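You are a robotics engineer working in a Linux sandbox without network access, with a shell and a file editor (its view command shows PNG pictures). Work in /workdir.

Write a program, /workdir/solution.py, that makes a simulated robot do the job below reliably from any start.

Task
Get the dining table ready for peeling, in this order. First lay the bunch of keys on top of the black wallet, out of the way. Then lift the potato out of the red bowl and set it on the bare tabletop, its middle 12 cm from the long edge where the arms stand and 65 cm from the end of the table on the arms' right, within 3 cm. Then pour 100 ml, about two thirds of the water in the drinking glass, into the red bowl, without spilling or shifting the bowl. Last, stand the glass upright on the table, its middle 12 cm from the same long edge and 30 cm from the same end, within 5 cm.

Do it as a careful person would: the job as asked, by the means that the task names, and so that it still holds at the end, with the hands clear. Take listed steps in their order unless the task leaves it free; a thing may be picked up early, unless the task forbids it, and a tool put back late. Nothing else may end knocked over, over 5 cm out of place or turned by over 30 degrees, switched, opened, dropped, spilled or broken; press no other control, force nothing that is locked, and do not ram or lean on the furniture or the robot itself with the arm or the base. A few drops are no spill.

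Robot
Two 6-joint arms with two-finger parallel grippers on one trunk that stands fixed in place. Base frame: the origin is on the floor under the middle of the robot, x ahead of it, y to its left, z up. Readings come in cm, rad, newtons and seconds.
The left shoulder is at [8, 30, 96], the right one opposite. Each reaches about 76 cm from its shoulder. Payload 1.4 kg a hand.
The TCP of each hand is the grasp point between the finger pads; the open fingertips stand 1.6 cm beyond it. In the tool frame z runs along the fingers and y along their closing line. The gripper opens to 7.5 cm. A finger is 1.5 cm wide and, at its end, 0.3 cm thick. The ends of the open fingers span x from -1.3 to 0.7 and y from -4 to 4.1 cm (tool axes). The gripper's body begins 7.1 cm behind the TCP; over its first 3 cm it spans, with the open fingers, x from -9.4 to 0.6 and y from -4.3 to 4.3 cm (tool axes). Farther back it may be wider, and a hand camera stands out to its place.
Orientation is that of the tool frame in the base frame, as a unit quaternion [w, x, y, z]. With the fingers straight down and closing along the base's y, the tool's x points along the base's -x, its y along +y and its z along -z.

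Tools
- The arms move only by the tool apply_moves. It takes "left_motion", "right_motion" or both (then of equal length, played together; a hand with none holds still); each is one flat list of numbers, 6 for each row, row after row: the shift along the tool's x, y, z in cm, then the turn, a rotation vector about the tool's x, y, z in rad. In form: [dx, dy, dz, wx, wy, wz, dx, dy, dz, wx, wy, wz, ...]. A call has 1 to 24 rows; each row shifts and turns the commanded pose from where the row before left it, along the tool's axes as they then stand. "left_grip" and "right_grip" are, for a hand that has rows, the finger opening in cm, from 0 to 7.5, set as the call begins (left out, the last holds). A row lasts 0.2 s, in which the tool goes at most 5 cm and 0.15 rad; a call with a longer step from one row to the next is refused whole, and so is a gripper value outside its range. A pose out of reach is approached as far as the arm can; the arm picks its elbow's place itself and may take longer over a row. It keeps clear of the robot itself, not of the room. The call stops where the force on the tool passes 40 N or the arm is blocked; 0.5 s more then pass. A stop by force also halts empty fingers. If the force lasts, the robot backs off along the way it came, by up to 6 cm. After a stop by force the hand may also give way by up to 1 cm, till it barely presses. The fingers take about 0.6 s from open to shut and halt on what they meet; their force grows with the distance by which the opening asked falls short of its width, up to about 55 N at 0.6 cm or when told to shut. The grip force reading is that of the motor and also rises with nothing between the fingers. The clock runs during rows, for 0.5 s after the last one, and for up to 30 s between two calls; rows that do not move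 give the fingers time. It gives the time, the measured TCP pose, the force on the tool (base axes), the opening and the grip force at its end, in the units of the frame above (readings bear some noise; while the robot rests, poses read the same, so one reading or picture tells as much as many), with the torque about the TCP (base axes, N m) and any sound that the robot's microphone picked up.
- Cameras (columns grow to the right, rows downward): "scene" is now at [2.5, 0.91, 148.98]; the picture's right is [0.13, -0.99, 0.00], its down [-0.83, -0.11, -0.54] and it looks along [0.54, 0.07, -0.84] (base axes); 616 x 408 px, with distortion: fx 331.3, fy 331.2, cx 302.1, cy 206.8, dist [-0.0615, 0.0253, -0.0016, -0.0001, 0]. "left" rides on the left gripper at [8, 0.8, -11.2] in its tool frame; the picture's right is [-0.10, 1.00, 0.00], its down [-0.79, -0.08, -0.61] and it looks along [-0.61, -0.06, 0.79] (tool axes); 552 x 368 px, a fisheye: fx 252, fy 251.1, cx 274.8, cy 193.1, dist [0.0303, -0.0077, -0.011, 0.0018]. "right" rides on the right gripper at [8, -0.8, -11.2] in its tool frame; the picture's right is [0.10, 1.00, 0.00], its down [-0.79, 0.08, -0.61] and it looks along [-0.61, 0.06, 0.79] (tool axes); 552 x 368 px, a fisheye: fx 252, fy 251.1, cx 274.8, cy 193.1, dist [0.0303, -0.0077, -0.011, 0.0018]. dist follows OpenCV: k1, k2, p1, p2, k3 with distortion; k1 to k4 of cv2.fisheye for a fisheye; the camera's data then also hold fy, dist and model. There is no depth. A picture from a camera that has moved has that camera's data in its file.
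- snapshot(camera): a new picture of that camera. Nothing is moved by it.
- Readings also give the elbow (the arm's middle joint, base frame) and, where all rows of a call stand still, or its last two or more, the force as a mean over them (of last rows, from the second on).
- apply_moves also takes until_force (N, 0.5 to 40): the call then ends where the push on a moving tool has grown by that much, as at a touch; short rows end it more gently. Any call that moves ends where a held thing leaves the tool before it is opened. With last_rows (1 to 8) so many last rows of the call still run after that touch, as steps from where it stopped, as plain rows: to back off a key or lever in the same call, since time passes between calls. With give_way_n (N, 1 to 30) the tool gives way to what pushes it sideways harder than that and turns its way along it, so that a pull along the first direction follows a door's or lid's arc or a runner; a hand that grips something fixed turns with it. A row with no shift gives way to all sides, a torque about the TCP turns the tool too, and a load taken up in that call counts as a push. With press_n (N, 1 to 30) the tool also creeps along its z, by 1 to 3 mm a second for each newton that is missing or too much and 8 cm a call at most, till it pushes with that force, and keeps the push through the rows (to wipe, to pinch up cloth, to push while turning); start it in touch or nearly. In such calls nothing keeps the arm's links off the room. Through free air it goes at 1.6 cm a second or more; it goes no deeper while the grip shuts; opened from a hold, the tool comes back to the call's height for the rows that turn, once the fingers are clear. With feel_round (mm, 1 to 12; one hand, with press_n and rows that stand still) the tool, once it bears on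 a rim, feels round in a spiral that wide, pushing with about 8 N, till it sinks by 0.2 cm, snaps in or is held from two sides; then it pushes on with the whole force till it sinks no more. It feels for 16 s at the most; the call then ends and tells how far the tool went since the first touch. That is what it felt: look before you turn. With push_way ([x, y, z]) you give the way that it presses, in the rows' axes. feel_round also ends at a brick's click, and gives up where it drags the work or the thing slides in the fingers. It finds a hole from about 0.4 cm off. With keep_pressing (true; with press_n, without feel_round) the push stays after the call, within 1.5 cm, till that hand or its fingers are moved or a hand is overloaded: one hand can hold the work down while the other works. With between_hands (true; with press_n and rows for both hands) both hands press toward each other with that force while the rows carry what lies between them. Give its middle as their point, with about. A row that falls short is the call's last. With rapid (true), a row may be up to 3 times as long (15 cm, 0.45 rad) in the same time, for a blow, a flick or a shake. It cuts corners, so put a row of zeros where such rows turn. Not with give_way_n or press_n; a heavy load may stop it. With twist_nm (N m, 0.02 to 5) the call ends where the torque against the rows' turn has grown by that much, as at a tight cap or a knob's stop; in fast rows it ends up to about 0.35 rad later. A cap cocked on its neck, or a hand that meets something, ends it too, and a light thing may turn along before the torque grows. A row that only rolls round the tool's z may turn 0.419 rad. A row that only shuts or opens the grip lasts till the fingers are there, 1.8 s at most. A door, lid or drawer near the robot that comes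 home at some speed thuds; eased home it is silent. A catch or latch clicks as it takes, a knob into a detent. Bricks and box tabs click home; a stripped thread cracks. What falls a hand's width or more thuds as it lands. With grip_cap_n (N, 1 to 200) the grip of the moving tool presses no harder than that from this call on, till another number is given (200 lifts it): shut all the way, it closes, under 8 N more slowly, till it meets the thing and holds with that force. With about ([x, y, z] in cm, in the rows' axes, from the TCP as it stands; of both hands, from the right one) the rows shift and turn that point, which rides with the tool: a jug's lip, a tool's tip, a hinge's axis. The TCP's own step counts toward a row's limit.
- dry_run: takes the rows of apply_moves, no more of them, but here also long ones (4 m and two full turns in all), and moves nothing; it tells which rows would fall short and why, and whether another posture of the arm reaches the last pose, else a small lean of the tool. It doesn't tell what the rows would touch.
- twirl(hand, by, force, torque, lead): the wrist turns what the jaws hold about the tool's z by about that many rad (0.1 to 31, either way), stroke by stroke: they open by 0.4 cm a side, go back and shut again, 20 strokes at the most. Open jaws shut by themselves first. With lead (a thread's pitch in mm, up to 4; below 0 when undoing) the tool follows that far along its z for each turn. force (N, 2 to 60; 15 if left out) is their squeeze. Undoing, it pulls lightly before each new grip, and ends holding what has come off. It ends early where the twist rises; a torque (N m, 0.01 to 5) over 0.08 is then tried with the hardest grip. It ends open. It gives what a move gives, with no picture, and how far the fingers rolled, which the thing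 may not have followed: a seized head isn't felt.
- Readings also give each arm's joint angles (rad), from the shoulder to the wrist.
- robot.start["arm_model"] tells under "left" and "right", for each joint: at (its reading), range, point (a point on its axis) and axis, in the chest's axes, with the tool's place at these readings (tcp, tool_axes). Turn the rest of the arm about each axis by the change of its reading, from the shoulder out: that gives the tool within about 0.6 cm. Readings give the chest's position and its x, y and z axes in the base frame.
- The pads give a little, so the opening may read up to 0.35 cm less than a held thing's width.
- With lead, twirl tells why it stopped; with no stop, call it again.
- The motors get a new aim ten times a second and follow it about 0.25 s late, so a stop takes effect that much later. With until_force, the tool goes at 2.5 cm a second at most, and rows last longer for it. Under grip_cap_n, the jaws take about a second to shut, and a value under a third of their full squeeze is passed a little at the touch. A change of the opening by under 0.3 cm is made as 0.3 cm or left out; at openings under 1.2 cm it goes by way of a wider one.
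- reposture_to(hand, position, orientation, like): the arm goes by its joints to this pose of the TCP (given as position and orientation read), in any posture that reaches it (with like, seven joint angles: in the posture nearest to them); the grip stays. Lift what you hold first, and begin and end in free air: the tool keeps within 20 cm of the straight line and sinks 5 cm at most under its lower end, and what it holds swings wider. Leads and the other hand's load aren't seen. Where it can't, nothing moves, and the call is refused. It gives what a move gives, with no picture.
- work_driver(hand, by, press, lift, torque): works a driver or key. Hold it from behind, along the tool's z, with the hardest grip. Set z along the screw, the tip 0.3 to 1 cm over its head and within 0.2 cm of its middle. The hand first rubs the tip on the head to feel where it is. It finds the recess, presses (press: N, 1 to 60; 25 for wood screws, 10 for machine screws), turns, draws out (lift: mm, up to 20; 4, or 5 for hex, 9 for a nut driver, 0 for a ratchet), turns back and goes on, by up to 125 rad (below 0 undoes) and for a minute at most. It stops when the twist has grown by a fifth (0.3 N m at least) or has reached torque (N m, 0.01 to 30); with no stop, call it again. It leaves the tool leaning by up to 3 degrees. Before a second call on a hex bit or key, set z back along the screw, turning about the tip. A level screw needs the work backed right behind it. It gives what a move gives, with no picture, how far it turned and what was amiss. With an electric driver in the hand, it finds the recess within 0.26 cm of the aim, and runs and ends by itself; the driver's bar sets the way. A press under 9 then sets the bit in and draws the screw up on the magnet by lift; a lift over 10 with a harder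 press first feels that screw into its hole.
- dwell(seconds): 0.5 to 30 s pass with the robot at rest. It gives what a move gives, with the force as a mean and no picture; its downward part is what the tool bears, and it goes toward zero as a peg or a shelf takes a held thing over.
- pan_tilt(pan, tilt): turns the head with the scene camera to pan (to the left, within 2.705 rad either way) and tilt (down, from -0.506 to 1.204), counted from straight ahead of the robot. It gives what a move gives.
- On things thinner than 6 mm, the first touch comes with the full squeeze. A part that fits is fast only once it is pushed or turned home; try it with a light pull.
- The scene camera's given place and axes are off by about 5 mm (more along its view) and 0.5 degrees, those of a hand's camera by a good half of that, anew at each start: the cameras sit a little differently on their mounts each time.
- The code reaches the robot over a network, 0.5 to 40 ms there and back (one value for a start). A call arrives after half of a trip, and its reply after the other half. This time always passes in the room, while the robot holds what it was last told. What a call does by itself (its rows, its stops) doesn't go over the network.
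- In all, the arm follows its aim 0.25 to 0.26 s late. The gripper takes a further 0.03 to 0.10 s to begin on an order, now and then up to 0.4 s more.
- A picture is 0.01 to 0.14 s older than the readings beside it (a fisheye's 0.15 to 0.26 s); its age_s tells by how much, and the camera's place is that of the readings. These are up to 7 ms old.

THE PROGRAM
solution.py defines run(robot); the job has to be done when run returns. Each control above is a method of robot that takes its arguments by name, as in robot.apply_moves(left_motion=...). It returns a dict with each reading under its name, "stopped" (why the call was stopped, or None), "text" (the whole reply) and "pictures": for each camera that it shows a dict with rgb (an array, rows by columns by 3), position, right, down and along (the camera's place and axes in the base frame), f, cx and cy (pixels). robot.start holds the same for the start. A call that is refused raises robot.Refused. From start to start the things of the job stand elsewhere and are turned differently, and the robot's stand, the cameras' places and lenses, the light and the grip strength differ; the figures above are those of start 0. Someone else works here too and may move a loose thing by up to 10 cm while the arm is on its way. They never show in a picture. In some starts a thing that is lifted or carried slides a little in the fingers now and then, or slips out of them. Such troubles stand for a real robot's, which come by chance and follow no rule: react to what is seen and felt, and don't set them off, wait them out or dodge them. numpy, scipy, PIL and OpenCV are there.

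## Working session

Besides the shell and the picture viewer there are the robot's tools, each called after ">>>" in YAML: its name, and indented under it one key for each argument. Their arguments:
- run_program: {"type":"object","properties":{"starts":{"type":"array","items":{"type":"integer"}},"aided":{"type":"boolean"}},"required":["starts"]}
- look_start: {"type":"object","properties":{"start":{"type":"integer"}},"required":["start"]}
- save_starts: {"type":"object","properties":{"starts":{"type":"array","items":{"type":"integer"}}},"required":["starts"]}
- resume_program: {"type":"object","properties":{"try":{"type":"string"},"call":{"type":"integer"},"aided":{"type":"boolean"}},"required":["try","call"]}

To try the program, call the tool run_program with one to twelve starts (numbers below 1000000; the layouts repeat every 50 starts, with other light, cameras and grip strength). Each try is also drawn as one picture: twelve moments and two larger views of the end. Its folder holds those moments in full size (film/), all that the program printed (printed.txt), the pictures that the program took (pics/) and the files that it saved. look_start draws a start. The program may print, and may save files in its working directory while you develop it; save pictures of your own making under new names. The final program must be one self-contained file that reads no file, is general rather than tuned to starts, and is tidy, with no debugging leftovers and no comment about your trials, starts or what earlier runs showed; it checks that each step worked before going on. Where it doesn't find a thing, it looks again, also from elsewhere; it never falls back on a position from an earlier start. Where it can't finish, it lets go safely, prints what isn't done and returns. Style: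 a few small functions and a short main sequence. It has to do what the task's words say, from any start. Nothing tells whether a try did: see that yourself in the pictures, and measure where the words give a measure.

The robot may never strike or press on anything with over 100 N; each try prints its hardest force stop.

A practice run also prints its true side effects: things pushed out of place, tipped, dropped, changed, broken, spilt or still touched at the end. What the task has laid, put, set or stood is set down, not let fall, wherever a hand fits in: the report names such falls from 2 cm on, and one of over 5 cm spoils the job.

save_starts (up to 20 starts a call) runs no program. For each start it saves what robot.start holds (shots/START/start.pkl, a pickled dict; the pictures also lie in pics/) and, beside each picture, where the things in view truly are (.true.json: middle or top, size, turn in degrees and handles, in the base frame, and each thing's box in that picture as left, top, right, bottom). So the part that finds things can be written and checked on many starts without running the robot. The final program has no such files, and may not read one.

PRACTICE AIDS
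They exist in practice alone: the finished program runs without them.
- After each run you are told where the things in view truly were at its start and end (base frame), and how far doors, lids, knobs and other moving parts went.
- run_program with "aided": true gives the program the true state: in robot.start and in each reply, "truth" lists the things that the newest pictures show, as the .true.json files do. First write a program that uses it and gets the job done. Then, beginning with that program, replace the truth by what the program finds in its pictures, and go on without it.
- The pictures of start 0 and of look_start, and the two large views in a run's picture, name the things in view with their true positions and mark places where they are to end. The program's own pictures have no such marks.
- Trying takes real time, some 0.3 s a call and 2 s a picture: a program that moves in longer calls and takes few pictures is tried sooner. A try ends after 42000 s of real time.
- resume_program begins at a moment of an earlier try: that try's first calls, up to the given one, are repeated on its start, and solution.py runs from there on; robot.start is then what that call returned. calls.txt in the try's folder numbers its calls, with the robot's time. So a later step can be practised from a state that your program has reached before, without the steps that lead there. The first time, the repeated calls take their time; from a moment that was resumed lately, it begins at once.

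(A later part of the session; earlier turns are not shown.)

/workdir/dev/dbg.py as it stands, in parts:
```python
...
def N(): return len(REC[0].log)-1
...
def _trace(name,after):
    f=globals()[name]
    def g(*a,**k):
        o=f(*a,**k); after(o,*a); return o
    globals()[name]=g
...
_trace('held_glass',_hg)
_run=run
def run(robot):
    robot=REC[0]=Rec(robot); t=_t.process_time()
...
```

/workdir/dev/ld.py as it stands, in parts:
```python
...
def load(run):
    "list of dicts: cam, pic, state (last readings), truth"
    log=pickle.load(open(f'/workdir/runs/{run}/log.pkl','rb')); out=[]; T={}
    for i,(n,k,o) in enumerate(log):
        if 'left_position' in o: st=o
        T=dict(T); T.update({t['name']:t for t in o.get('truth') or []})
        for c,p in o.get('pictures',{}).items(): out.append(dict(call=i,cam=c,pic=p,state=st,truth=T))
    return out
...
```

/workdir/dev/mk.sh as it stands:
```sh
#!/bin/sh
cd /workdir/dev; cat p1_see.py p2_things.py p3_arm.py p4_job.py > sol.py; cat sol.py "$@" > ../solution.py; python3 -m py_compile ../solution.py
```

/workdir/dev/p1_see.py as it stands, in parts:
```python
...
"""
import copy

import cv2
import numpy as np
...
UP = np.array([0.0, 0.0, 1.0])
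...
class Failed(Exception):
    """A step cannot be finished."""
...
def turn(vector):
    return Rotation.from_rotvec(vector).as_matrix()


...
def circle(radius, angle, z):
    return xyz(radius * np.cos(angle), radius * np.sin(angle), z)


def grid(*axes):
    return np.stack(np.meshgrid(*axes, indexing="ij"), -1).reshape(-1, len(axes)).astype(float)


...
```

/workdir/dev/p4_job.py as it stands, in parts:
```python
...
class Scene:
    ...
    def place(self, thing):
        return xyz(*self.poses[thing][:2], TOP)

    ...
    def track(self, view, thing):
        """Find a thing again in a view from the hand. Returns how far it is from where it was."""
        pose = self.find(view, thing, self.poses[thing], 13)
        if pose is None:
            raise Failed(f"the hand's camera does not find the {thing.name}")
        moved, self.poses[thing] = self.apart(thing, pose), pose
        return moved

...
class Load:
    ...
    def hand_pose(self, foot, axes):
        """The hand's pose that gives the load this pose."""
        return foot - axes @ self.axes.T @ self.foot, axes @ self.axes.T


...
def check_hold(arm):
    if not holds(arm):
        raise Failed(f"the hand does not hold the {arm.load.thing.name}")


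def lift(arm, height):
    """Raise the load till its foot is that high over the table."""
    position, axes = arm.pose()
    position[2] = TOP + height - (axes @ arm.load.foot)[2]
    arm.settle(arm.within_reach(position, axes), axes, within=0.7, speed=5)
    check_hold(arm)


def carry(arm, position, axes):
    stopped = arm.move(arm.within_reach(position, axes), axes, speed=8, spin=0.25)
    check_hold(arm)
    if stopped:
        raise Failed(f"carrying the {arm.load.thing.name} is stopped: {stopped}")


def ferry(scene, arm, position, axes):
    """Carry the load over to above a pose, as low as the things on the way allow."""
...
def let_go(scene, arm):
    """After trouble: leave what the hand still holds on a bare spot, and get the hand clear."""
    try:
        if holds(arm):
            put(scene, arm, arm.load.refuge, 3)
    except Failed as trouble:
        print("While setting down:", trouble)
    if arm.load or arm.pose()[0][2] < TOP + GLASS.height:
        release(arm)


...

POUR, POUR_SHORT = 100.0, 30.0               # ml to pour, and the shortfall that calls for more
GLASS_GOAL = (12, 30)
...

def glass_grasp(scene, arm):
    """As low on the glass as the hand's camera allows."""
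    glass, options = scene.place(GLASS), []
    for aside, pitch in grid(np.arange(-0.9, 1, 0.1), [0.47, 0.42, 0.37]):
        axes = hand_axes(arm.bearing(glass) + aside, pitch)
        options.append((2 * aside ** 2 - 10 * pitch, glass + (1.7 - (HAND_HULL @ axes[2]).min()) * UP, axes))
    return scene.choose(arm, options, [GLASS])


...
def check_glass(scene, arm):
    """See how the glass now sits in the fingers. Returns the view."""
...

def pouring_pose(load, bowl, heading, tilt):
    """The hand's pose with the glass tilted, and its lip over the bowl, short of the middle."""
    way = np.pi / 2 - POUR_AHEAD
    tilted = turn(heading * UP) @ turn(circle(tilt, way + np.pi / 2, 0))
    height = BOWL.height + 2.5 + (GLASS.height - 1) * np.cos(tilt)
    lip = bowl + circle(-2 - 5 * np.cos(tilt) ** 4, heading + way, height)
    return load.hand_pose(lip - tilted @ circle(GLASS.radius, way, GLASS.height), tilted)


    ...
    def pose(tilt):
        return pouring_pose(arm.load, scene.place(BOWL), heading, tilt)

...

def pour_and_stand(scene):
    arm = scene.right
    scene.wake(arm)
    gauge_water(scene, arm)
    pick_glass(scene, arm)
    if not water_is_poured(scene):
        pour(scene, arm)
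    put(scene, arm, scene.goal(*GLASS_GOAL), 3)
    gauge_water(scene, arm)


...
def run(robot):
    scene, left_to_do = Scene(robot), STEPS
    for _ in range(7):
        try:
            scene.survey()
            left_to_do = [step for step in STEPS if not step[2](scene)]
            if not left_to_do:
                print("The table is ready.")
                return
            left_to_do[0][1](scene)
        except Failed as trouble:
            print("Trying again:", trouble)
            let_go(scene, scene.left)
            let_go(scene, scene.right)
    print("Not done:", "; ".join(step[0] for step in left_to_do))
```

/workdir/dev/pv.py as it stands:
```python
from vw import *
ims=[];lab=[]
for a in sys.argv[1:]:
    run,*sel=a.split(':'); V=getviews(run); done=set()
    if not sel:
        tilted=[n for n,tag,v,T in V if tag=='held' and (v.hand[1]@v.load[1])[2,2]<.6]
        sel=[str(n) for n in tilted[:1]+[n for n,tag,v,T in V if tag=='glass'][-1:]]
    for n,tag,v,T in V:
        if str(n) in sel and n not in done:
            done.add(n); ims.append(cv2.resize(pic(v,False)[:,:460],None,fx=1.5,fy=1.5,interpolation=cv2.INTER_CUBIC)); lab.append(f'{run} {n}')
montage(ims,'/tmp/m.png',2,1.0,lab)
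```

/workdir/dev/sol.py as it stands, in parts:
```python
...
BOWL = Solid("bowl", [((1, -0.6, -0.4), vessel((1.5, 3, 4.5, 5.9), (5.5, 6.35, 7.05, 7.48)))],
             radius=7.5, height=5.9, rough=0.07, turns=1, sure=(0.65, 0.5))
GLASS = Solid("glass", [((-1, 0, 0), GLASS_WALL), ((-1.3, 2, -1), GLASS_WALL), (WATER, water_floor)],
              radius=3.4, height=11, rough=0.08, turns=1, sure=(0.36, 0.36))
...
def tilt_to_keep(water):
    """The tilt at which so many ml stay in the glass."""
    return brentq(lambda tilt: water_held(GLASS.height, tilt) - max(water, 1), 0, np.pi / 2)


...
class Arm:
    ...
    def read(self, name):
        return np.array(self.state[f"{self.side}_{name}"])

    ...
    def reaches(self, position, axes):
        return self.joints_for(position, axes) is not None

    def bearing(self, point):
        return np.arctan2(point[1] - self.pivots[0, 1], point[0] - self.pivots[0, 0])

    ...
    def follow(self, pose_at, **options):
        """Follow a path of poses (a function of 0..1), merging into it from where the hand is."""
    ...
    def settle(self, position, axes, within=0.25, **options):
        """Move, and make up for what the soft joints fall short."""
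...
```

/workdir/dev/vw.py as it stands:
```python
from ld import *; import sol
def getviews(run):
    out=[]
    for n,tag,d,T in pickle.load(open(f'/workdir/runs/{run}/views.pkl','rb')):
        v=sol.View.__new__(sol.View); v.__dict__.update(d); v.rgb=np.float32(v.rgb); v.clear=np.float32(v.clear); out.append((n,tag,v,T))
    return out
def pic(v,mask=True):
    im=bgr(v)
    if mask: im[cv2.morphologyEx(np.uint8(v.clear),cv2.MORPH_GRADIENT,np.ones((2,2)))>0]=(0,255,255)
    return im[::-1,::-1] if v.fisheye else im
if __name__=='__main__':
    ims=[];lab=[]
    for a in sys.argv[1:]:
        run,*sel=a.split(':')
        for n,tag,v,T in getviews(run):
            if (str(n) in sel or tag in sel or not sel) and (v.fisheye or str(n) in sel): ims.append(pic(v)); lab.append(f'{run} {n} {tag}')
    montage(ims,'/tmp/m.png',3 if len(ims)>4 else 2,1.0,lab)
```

View /tmp/m.png

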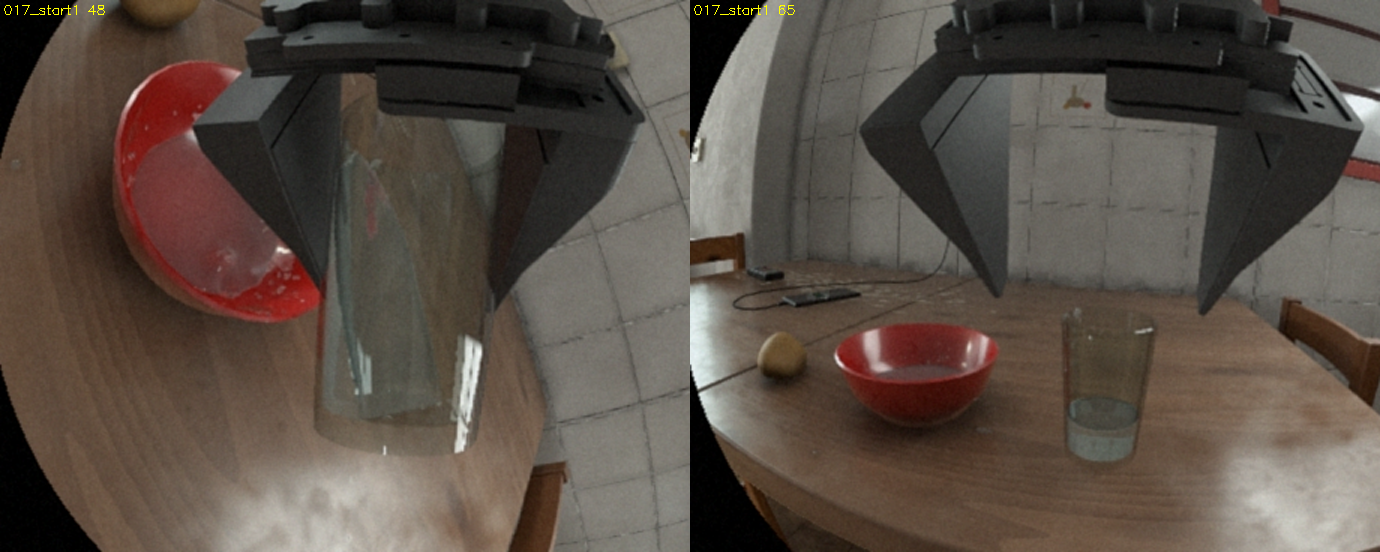

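```bash
cd /workdir/dev
python3 - <<'E'
s=open('p4_job.py').read()
old=s[s.index('POUR, POUR_SHORT'):s.index('def glass_grasp')]
new='''POUR, POUR_SHORT = 100.0, 10.0               # ml to pour, and the shortfall that calls for more
LINGERING = 10.0                             # ml that still stand above the lip when the glass is righted
GLASS_GOAL = (12, 30)


'''
s=s.replace(old,new)
old=s[s.index('def pouring_pose'):s.index('def pour_and_stand')]
new='''def pouring_pose(load, bowl, heading, way, tilt):
    """The hand's pose with the glass tilted one way (an angle from the heading), and its lip over the bowl."""
    tilted = turn(heading * UP) @ turn(circle(tilt, way + np.pi / 2, 0))
    height = BOWL.height + 2 + (GLASS.height - 1) * np.cos(tilt)
    lip = bowl + circle(-2 - 5 * np.cos(tilt) ** 4, heading + way, height)
    return load.hand_pose(lip - tilted @ circle(GLASS.radius, way, GLASS.height), tilted)


def pouring_path(scene, arm):
    """The hand's pose for each tilt: to the left and, where the arm reaches, ahead, so the water misses the finger."""
    bowl = scene.place(BOWL)
    for way, aside in grid([1.1, 1.25, 1.4, 1.55], [0, 0.15, -0.15]):
        path = functools.partial(pouring_pose, arm.load, bowl, arm.bearing(bowl) + aside, way)
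        if all(arm.reaches(position + circle(0.7, arm.bearing(bowl), 0), axes)
               for position, axes in map(path, (1.4, 1, 0.5, 0))):
            return path
    raise Failed("the bowl is out of reach")


def tip(arm, path, tilt, spin):
    start = np.arccos(min(1, arm.pose()[1][2] @ arm.load.axes[:, 2]))
    return arm.follow(lambda share: path(start + share * (tilt - start)), spin=spin)


def wait_by_bowl(scene, arm):
    """Bring the glass beside the bowl, and see just where the bowl is and how the glass sits."""
    for _ in range(3):
        facing = turn((arm.bearing(scene.place(BOWL)) - 0.15) * UP)
        ferry(scene, arm, *arm.load.hand_pose(scene.place(BOWL) + facing @ [-5, -13.5, 0], facing))
        if scene.track(check_glass(scene, arm), BOWL) < 2.5:
            return
    raise Failed("the bowl will not hold still")


def pour(scene, arm):
    """Tip the glass briskly, since a trickle runs down its outside, till just the rest stays in it."""
    wait_by_bowl(scene, arm)
    if -arm.load.foot @ arm.load.axes[:, 2] > 8:
        raise Failed("the glass has slid too far down in the fingers")
    path = pouring_path(scene, arm)
    lift(arm, BOWL.height + 1.5)
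    carry(arm, *path(0))
    run_up = tilt_to_keep(scene.water) - 0.25
    last = tilt_to_keep(scene.water_at_first - POUR - LINGERING) + WRIST_LAG
    if not (tip(arm, path, run_up, 0.25) or arm.settle(*path(run_up), within=0.5) or tip(arm, path, last, 0.22)):
        scene.robot.dwell(seconds=1)
    tip(arm, path, 0, 0.3)
    check_hold(arm)


'''
s=s.replace(old,new)
s=s.replace('''LINGERING = 10.0 ''','''WRIST_LAG = 0.033                            # rad by which the loaded wrist ends short of its aim
LINGERING = 10.0 ''')
s=s.replace('''    except Failed as trouble:
        print("While''','''    except (Failed, scene.robot.Refused) as trouble:
        print("While''').replace('''        except Failed as trouble:
            print("Trying''','''        except (Failed, robot.Refused) as trouble:
            print("Trying''').replace("for _ in range(7):","for _ in range(10):")
open('p4_job.py','w').write(s)
s=open('p1_see.py').read().replace("import copy\n","import copy\nimport functools\n"); open('p1_see.py','w').write(s)
s=open('dbg.py').read()
s=s.replace("_run=run\n","""_trace('tip',lambda o,arm,path,tilt,spin:spin==.22 and print(N(),'tip %.1f -> %.1f' % (np.degrees(tilt), np.degrees(np.arccos((arm.pose()[1] @ arm.load.axes)[2, 2]))), arm.pose()[0] - path(tilt)[0],np.round(path.args[2:],2)))
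_run=run
""")
open('dbg.py','w').write(s)
E
./mk.sh dbg.py
```

```text
(no output)
```

>>> run_program:
  starts: [0,2,3,4,5,6]
  aided: true

```text
start 0: the program ran to its end; ended at 286 s after 170 calls; force stops 0; side effects: none; picture: runs/018_start0/film.png
truly, at the start (base frame, cm): bunch of keys middle [55.2, 14.4, 79.3], turned 88.0 degrees; wallet middle [69.0, 33.9, 79.9], turned -4.0 degrees; potato middle [66.0, -13.0, 81.7], turned 180.0 degrees; dining table top [92.0, 10.0, 79.0], turned -180.0 degrees; glass middle [68.0, -39.2, 84.5], turned -62.0 degrees; bowl middle [66.0, -13.0, 82.0], turned -180.0 degrees
truly, at the end (base frame, cm): bunch of keys middle [68.4, 35.8, 81.1], turned 110.0 degrees; wallet middle [69.0, 33.9, 79.9], turned -4.0 degrees; potato middle [61.9, 5.7, 81.2], turned -145.0 degrees; dining table top [92.0, 10.0, 79.0], turned -180.0 degrees; glass middle [63.1, -29.8, 84.5], turned -53.0 degrees; bowl middle [66.0, -13.0, 82.0], turned 180.0 degrees
truly, parts that move: remote power button slides from 0 (shut) to 2 (open) mm: -0 at the start, -0 to -0 on the way, -0 at the end; remote plus button slides from 0 (shut) to 2 (open) mm: -0 at the start, -0 to -0 on the way, -0 at the end
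16 table [-0.52  0.54  0.05] 0.37
29   hand keys q 0.73 [ 0.27 -0.17  0.25  4.44] at [55.47 14.23]
37 lifted keys left t 59.4 at [55.21 13.63 84.61] ypr [-17.32  40.36  -0.36] w 4.41 27.2
40   hand wallet q 0.58 [ 0.55  0.03 -0.24  0.81] at [69.55 33.93]
47 set down at [68.49 34.47 82.43]
63   hand bowl q 0.83 [ 0.51 -0.1  -0.29  3.69] at [ 66.51 -13.1 ]
   [call 70 stopped: stopped in row 4 (right hand): the held thing left the tool; the commanded pose is now the measured one ]
Trying again: the hand does not hold the potato
84   hand bowl q 0.81 [ 0.14  0.29 -0.11 -1.82] at [ 66.14 -12.71]
   [call 91 stopped: stopped in row 3 (right hand): the held thing left the tool; the commanded pose is now the measured one ]
Trying again: the hand does not hold the potato
105   hand bowl q 0.84 [ 0.39  0.16 -0.31  7.19] at [ 66.39 -12.84]
110 lifted potato right t 189.9 at [ 66.41 -12.48  89.37] ypr [-2.11 44.2  -0.35] w 5.58 21.1
118 set down at [61.77  5.55 82.06]
128   hand glass q 0.64 [ 0.35  0.05 -0.27 66.51] at [ 68.35 -39.15]
128   level 7.36 q 0.72 ml 151.6
131   hand glass q 0.63 [ 0.22  0.05 -0.1  62.86] at [ 68.22 -39.15]
137 lifted glass right t 236.3 at [ 67.95 -39.28  86.72] ypr [-8.93 27.54 -0.23] w 6.2 30.5
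139   held slide [-0.06 -0.12 -0.06] q 0.46 tilt 1.1 1 err [0.12 0.1  0.2 ]
142   held slide [ 0.06 -0.03 -0.13] q 0.41 tilt 0.9 3 err [0.24 0.53 0.  ]
142   hand bowl q 0.85 [ 0.58  0.89 -0.01  6.47] at [ 66.58 -12.11]
143 lifted glass right t 243.1 at [ 62.14 -26.96  91.55] ypr [ 7.22 26.53 -1.06] w 6.2 29.4
147 tip 75.9 -> 75.1 [0.84 0.08 0.84] [0.29 1.1 ]
151 lifted glass right t 260.7 at [ 64.53 -22.42  93.  ] ypr [15.19 26.87 -1.08] w 6.2 29.8
154   held slide [ 0.11 -0.05  0.01] q 0.46 tilt 0.3 2 err [ 0.24  0.12 -0.01]
162 set down at [ 62.6  -29.46  84.42]
165   hand glass q 0.60 [ 0.02  0.11 -0.15 59.5 ] at [ 63.12 -29.69]
165   level 3.38 q 0.51 ml 54.6
The table is ready.
calls 170 cpu 21

start 2: the program ran to its end; ended at 207 s after 130 calls; force stops 0; side effects: none; picture: runs/018_start2/film.png
truly, at the start (base frame, cm): bunch of keys middle [67.7, 23.8, 79.3], turned 73.0 degrees; wallet middle [54.6, 31.0, 79.9], turned 49.0 degrees; potato middle [61.0, -13.0, 81.7], turned 180.0 degrees; dining table top [87.0, 10.0, 79.0], turned -180.0 degrees; glass middle [63.7, -35.4, 84.5], turned 107.0 degrees; bowl middle [61.0, -13.0, 82.0], turned -180.0 degrees; charging plug middle [79.8, 30.4, 79.4], turned -108.0 degrees
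truly, at the end (base frame, cm): bunch of keys middle [55.7, 30.8, 81.1], turned 29.0 degrees; wallet middle [54.6, 31.1, 79.9], turned 49.0 degrees; potato middle [58.9, 4.8, 81.2], turned -141.0 degrees; dining table top [87.0, 10.0, 79.0], turned -180.0 degrees; glass middle [58.6, -30.2, 84.5], turned 113.0 degrees; bowl middle [61.0, -13.0, 82.0], turned 180.0 degrees
16 table [ 0.29 -0.23 -0.55] 0.43
29   hand keys q 0.79 [ 0.27  0.26  0.26 -2.53] at [67.97 24.06]
38 lifted keys left t 64.2 at [67.67 22.48 84.81] ypr [41.41 40.64 -1.67] w 4.3 21.6
41   hand wallet q 0.58 [ 0.87 -0.06 -0.38  1.06] at [55.47 30.94]
48 set down at [53.65 30.67 82.41]
63   hand bowl q 0.83 [ 0.2   0.19 -0.12 -7.  ] at [ 61.2  -12.81]
68 lifted potato right t 110.5 at [ 61.28 -12.54  90.18] ypr [-3.12 43.48  0.02] w 5.46 22.3
76 set down at [58.65  5.   82.16]
86   hand glass q 0.67 [ 0.28  0.12 -0.22 71.33] at [ 63.98 -35.28]
86   level 7.37 q 0.71 ml 152.0
89   hand glass q 0.64 [ 0.11  0.14 -0.1  69.26] at [ 63.81 -35.26]
95 lifted glass right t 156.1 at [ 63.74 -35.56  86.67] ypr [-5.75 27.48 -0.36] w 5.82 34.8
97   held slide [-0.21 -0.01 -0.03] q 0.48 tilt 0.7 1 err [ 0.02 -0.18  0.16]
100   held slide [-0.2   0.02 -0.06] q 0.41 tilt 0.8 1 err [0.02 0.21 0.12]
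100   hand bowl q 0.85 [ 0.56  0.55 -0.05 -0.85] at [ 61.56 -12.45]
101 lifted glass right t 162.3 at [ 58.02 -27.55  91.57] ypr [ 7.49 27.19 -0.93] w 5.82 34.3
105 tip 75.8 -> 74.7 [1.06 0.17 1.14] [0.31 1.1 ]
109 lifted glass right t 180.0 at [ 59.4  -22.84  92.71] ypr [16.03 27.78 -1.23] w 5.81 33.2
112   held slide [-0.16  0.01  0.05] q 0.48 tilt 0.4 0 err [-0.04 -0.09  0.07]
120 set down at [ 58.47 -30.21  84.33]
125   hand glass q 0.60 [ 0.21  0.06 -0.27 72.  ] at [ 58.81 -30.14]
125   level 3.39 q 0.49 ml 54.8
The table is ready.
calls 130 cpu 19

start 3: the program ran to its end; ended at 204 s after 127 calls; force stops 0; side effects: none; picture: runs/018_start3/film.png
truly, at the start (base frame, cm): bunch of keys middle [67.5, 13.4, 79.3], turned -12.0 degrees; wallet middle [64.9, 35.5, 79.9], turned -107.0 degrees; potato middle [61.0, -18.0, 81.7], turned 180.0 degrees; dining table top [87.0, 5.0, 79.0], turned -180.0 degrees; glass middle [62.7, -44.4, 84.5], turned -46.0 degrees; bowl middle [61.0, -18.0, 82.0], turned -180.0 degrees; charging plug middle [79.8, 25.4, 79.4], turned -108.0 degrees
truly, at the end (base frame, cm): bunch of keys middle [65.4, 36.2, 81.1], turned 32.0 degrees; wallet middle [64.9, 35.5, 79.9], turned -107.0 degrees; potato middle [58.6, 0.3, 81.2], turned -146.0 degrees; dining table top [87.0, 5.0, 79.0], turned -180.0 degrees; glass middle [58.4, -34.3, 84.5], turned -34.0 degrees; bowl middle [61.0, -18.0, 82.0], turned 180.0 degrees
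16 table [ 0.32  0.49 -0.26] 0.36
29   hand keys q 0.79 [ 0.07 -0.05  0.47 -4.27] at [67.57 13.35]
37 lifted keys left t 62.4 at [66.14 13.96 84.74] ypr [-34.68  41.58   0.67] w 4.28 26.6
40   hand wallet q 0.57 [ 0.68 -0.14 -0.18  0.86] at [65.58 35.36]
46 set down at [63.79 35.83 82.47]
62   hand bowl q 0.89 [ 0.28  0.13 -0.15  0.89] at [ 61.28 -17.87]
68 lifted potato right t 110.2 at [ 61.3  -17.09  89.47] ypr [-2.14 43.71  0.42] w 5.51 20.7
76 set down at [58.59  0.62 82.24]
86   hand glass q 0.74 [ 0.21 -0.27 -0.15 46.45] at [ 62.91 -44.67]
86   level 7.28 q 0.77 ml 149.4
89   hand glass q 0.74 [ 0.15 -0.21 -0.15 50.19] at [ 62.85 -44.61]
95 lifted glass right t 155.2 at [ 62.69 -44.57  86.63] ypr [-14.21  27.62  -0.26] w 5.98 32.2
97   held slide [-0.04  0.15 -0.15] q 0.51 tilt 0.4 1 err [ 0.26 -0.16  0.09]
100   held slide [ 0.01  0.08 -0.12] q 0.43 tilt 1.0 0 err [0.36 0.18 0.07]
100   hand bowl q 0.92 [0.38 0.33 0.04 5.19] at [ 61.38 -17.67]
101 lifted glass right t 162.1 at [ 57.13 -31.56  91.19] ypr [ 3.23 27.09 -1.32] w 5.98 32.7
105 tip 76.4 -> 75.2 [1.05 0.22 0.98] [0.22 1.1 ]
108 lifted glass right t 178.8 at [ 57.75 -28.02  91.82] ypr [10.9  29.36 -0.52] w 5.98 32.3
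111   held slide [-0.    0.11 -0.12] q 0.50 tilt 0.7 1 err [ 0.33 -0.13 -0.07]
119 set down at [ 58.34 -34.49  84.15]
122   hand glass q 0.71 [ 0.18 -0.13 -0.22 29.68] at [ 58.58 -34.43]
122   level 3.41 q 0.59 ml 55.3
The table is ready.
calls 127 cpu 18

start 4: the program ran to its end; ended at 384 s after 224 calls; force stops 0; side effects: none; picture: runs/018_start4/film.png
truly, at the start (base frame, cm): bunch of keys middle [49.0, 6.7, 79.3], turned 179.0 degrees; wallet middle [56.0, 26.7, 79.9], turned 17.0 degrees; potato middle [61.0, -18.0, 81.7], turned 180.0 degrees; dining table top [87.0, 5.0, 79.0], turned -180.0 degrees; glass middle [53.8, -43.0, 84.5], turned -154.0 degrees; bowl middle [61.0, -18.0, 82.0], turned -180.0 degrees; charging plug middle [79.8, 25.4, 79.4], turned -108.0 degrees
truly, at the end (base frame, cm): bunch of keys middle [56.1, 25.8, 81.1], turned -166.0 degrees; wallet middle [56.0, 26.7, 79.9], turned 17.0 degrees; potato middle [58.5, -0.5, 80.7], turned -150.0 degrees; dining table top [87.0, 5.0, 79.0], turned -180.0 degrees; glass middle [58.4, -35.9, 84.5], turned -148.0 degrees; bowl middle [62.8, -20.8, 82.0], turned 162.0 degrees
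16 table [-0.06 -0.55  0.33] 0.40
29   hand keys q 0.76 [ 0.2  -0.28  0.28  3.99] at [49.2   6.42]
37 lifted keys left t 59.8 at [49.95  6.52 84.56] ypr [-17.19  40.38  -0.7 ] w 4.28 20.9
40   hand wallet q 0.54 [ 0.75  0.31 -0.65 -0.07] at [56.75 27.01]
47 set down at [56.58 25.79 82.38]
63   hand bowl q 0.87 [ 0.15  0.09  0.01 -3.32] at [ 61.15 -17.91]
69 lifted potato right t 108.2 at [ 61.25 -17.9   89.65] ypr [-2.05 43.16  0.22] w 5.51 20.7
   [call 70 stopped: stopped in row 9 (right hand): the held thing left the tool; the commanded pose is now the measured one ]
Trying again: the hand does not hold the potato
83   hand potato q 0.76 [-0.39  0.62  0.09  2.67] at [60.61 -9.08]
Trying again: the fingers do not get round the potato
100   hand potato q 0.77 [-0.69  0.44  0.3   4.19] at [61.01 -8.96]
   [call 105 stopped: stopped in row 5 (right hand): the held thing left the tool; the commanded pose is now the measured one ]
Trying again: the hand does not hold the potato
119   hand potato q 0.81 [ 0.55  0.08 -0.3   2.39] at [63.35 -9.72]
Trying again: the fingers do not get round the potato
137   hand potato q 0.81 [ 0.53  0.11 -0.2   1.19] at [63.33 -9.69]
Trying again: the fingers do not get round the potato
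156   hand potato q 0.81 [ 0.39  0.09 -0.2   1.56] at [63.19 -9.71]
161 lifted potato right t 287.5 at [ 62.34 -10.28  89.03] ypr [-30.74  41.04   0.38] w 5.04 22.7
169 set down at [58.11 -0.45 81.45]
179   hand glass q 0.69 [ -0.06  -0.07  -0.18 -26.51] at [ 53.74 -43.07]
179   level 7.31 q 0.79 ml 150.2
182   hand glass q 0.68 [ -0.09  -0.2   -0.2  -26.31] at [ 53.71 -43.2 ]
189 lifted glass right t 333.7 at [ 53.96 -42.99  87.32] ypr [-14.92  26.16   0.16] w 6.34 33.3
191   held slide [ 0.03 -0.12 -0.21] q 0.47 tilt 0.3 1 err [ 0.11 -0.03 -0.05]
194   held slide [ 0.06 -0.02 -0.17] q 0.43 tilt 0.6 1 err [ 0.04  0.14 -0.15]
194   hand bowl q 0.92 [ 0.26  0.22 -0.21 17.66] at [ 63.06 -20.58]
195 lifted glass right t 339.5 at [ 57.05 -34.96  91.59] ypr [-0.41 26.85 -0.47] w 6.34 32.8
199 tip 76.2 -> 75.1 [1.03 0.04 0.89] [0.16 1.1 ]
203 lifted glass right t 357.3 at [ 59.42 -30.72  92.94] ypr [ 7.59 27.32 -1.13] w 6.3 30.9
206   held slide [ 0.07 -0.17 -0.17] q 0.47 tilt 0.4 1 err [-0.06 -0.17 -0.13]
214 set down at [ 57.97 -35.57  84.6 ]
219   hand glass q 0.70 [  0.04  -0.14  -0.33 -21.38] at [ 58.44 -36.04]
219   level 3.21 q 0.50 ml 50.6
The table is ready.
calls 224 cpu 26

start 5: the program ran to its end; ended at 257 s after 152 calls; force stops 0; side effects: none; picture: runs/018_start5/film.png
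truly, at the start (base frame, cm): bunch of keys middle [66.0, 9.8, 79.3], turned -77.0 degrees; wallet middle [53.2, 14.8, 79.9], turned -107.0 degrees; potato middle [61.0, -18.0, 81.7], turned 180.0 degrees; dining table top [87.0, 5.0, 79.0], turned -180.0 degrees; glass middle [57.0, -40.4, 84.5], turned 1.0 degrees; bowl middle [61.0, -18.0, 82.0], turned -180.0 degrees; charging plug middle [79.8, 25.4, 79.4], turned -108.0 degrees
truly, at the end (base frame, cm): bunch of keys middle [52.0, 13.5, 81.1], turned -67.0 degrees; wallet middle [53.2, 14.8, 79.9], turned -107.0 degrees; potato middle [57.8, -0.4, 81.2], turned -150.0 degrees; dining table top [87.0, 5.0, 79.0], turned -180.0 degrees; glass middle [57.5, -35.3, 84.5], turned 6.0 degrees; bowl middle [61.0, -18.0, 82.0], turned 180.0 degrees
16 table [-0.49 -0.31  1.57] 0.30
29   hand keys q 0.84 [-0.28 -0.12  0.68  3.04] at [65.72  9.68]
   [call 36 stopped: stopped in row 4 (left hand): the held thing left the tool; the commanded pose is now the measured one ]
Trying again: the hand does not hold the keys
50   hand keys q 0.54 [ 0.12 -0.09  0.45  3.35] at [66.82  9.91]
61 lifted keys left t 115.8 at [67.13 11.27 84.26] ypr [-58.36  41.     0.81] w 3.77 26.6
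64   hand wallet q 0.58 [ 0.33 -0.2  -0.29  0.13] at [53.53 14.6 ]
71 set down at [51.48 14.55 82.43]
87   hand bowl q 0.80 [ 0.28 -0.25 -0.15  3.28] at [ 61.28 -18.25]
93 lifted potato right t 165.1 at [ 61.19 -18.04  89.35] ypr [-0.77 43.93  0.22] w 5.58 21.6
101 set down at [57.54 -0.31 81.81]
107   head glass q 0.47 [ 0.1  -1.35 -0.28 10.25] at [ 57.1  -41.75]
111   hand glass q 0.60 [ 0.29 -0.03 -0.39 14.68] at [ 57.29 -40.43]
111   level 7.31 q 0.66 ml 150.3
114   hand glass q 0.58 [ 0.28 -0.02 -0.38 -8.94] at [ 57.28 -40.42]
120 lifted glass right t 209.1 at [ 56.98 -40.52  86.83] ypr [-11.91  26.93   0.16] w 6.12 30.9
122   held slide [-0.33 -0.08 -0.23] q 0.41 tilt 0.2 2 err [-0.06 -0.17  0.01]
125   held slide [-0.28 -0.01 -0.2 ] q 0.35 tilt 0.9 1 err [-0.04 -0.01 -0.06]
125   hand bowl q 0.87 [ 0.67  0.31 -0.17  5.88] at [ 61.67 -17.69]
126 lifted glass right t 215.3 at [ 55.92 -32.37  91.67] ypr [ 2.83 26.89 -0.99] w 6.12 30.4
130 tip 76.2 -> 75.2 [0.98 0.01 0.85] [0.22 1.1 ]
133 lifted glass right t 232.3 at [ 58.08 -28.25  92.24] ypr [10.67 28.24 -0.56] w 6.12 30.4
136   held slide [-0.27 -0.09 -0.26] q 0.42 tilt 0.4 1 err [-0.04 -0.21 -0.11]
144 set down at [ 57.32 -35.29  84.35]
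147   hand glass q 0.57 [ 0.31 -0.27 -0.54 -5.43] at [ 57.81 -35.57]
147   level 3.54 q 0.52 ml 58.2
The table is ready.
calls 152 cpu 29

start 6: the program ran to its end; ended at 317 s after 173 calls; force stops 0; side effects: none; picture: runs/018_start6/film.png
truly, at the start (base frame, cm): bunch of keys middle [66.3, 0.8, 79.3], turned 48.0 degrees; wallet middle [55.9, 29.2, 79.9], turned -180.0 degrees; potato middle [61.0, -23.0, 81.7], turned 180.0 degrees; dining table top [87.0, 0.0, 79.0], turned -180.0 degrees; glass middle [55.9, -53.3, 84.5], turned -144.0 degrees; bowl middle [61.0, -23.0, 82.0], turned -180.0 degrees; charging plug middle [79.8, 20.4, 79.4], turned -108.0 degrees
truly, at the end (base frame, cm): bunch of keys middle [56.3, 31.4, 81.1], turned 32.0 degrees; wallet middle [55.9, 29.2, 79.9], turned -180.0 degrees; potato middle [57.3, -4.2, 81.2], turned -153.0 degrees; dining table top [87.0, 0.0, 79.0], turned -180.0 degrees; glass middle [57.6, -39.0, 84.5], turned -126.0 degrees; bowl middle [61.0, -23.0, 82.0], turned 180.0 degrees
16 table [-0.36  0.84  0.4 ] 0.35
29   hand keys q 0.74 [ 0.53 -0.82  0.29 -0.06] at [66.83 -0.02]
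   [call 36 stopped: stopped in row 3 (left hand): the held thing left the tool; the commanded pose is now the measured one ]
Trying again: the hand does not hold the keys
50   hand keys q 0.75 [ 0.25 -0.56  0.41 -4.11] at [66.05 -0.46]
Trying again: the hand does not hold the keys
70   hand keys q 0.74 [ 0.14 -0.59  0.37 -4.22] at [66.34 -0.69]
78 lifted keys left t 167.8 at [65.16 -0.09 84.84] ypr [-30.63  40.49   0.31] w 4.29 20.1
81   hand wallet q 0.56 [ 0.24 -0.05 -0.34  1.54] at [56.14 29.15]
   [call 84 stopped: stopped in row 4 (left hand): the held thing left the tool; the commanded pose is now the measured one ]
88 set down at [54.07 30.08 82.32]
103   hand bowl q 0.87 [ 0.44 -0.42 -0.2  -1.8 ] at [ 61.44 -23.42]
109 lifted potato right t 218.4 at [ 61.92 -23.39  89.4 ] ypr [-0.44 43.5   0.04] w 5.51 20.7
117 set down at [57.8  -4.07 81.89]
123   head potato q 0.78 [-0.66  1.27  0.04 -5.1 ] at [56.64 -2.93]
127   hand glass q 0.50 [  0.55  -0.72  -0.06 -43.39] at [ 56.45 -54.02]
127   level 7.22 q 0.77 ml 148.0
132   hand glass q 0.69 [  0.15  -0.23   0.04 -26.28] at [ 56.05 -53.53]
139 lifted glass right t 266.2 at [ 55.98 -53.64  86.68] ypr [-25.54  27.12  -0.41] w 5.86 35.0
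141   held slide [-0.02  0.01  0.12] q 0.54 tilt 0.5 1 err [ 0.32 -0.1   0.24]
144   held slide [0.03 0.03 0.11] q 0.47 tilt 1.6 1 err [ 0.32  0.06 -0.05]
144   hand bowl q 0.87 [ 0.84  0.67  0.01 -1.88] at [ 61.84 -22.33]
146 lifted glass right t 274.4 at [ 55.57 -36.16  91.8 ] ypr [-1.29 26.23 -1.87] w 5.86 34.3
150 tip 76.7 -> 75.7 [1.19 0.08 0.87] [0.14 1.1 ]
154 lifted glass right t 292.4 at [ 58.03 -32.05  92.6 ] ypr [ 6.33 27.82 -0.55] w 5.83 33.9
157   held slide [0.02 0.04 0.15] q 0.53 tilt 0.6 1 err [ 0.22 -0.19 -0.05]
165 set down at [ 57.81 -39.19  84.34]
168   hand glass q 0.67 [  0.16  -0.3   -0.21 -55.13] at [ 57.76 -39.3 ]
168   level 3.33 q 0.53 ml 53.4
173   head potato q 0.78 [-0.59  1.25  0.04 -3.32] at [56.71 -2.95]
The table is ready.
calls 173 cpu 38
```

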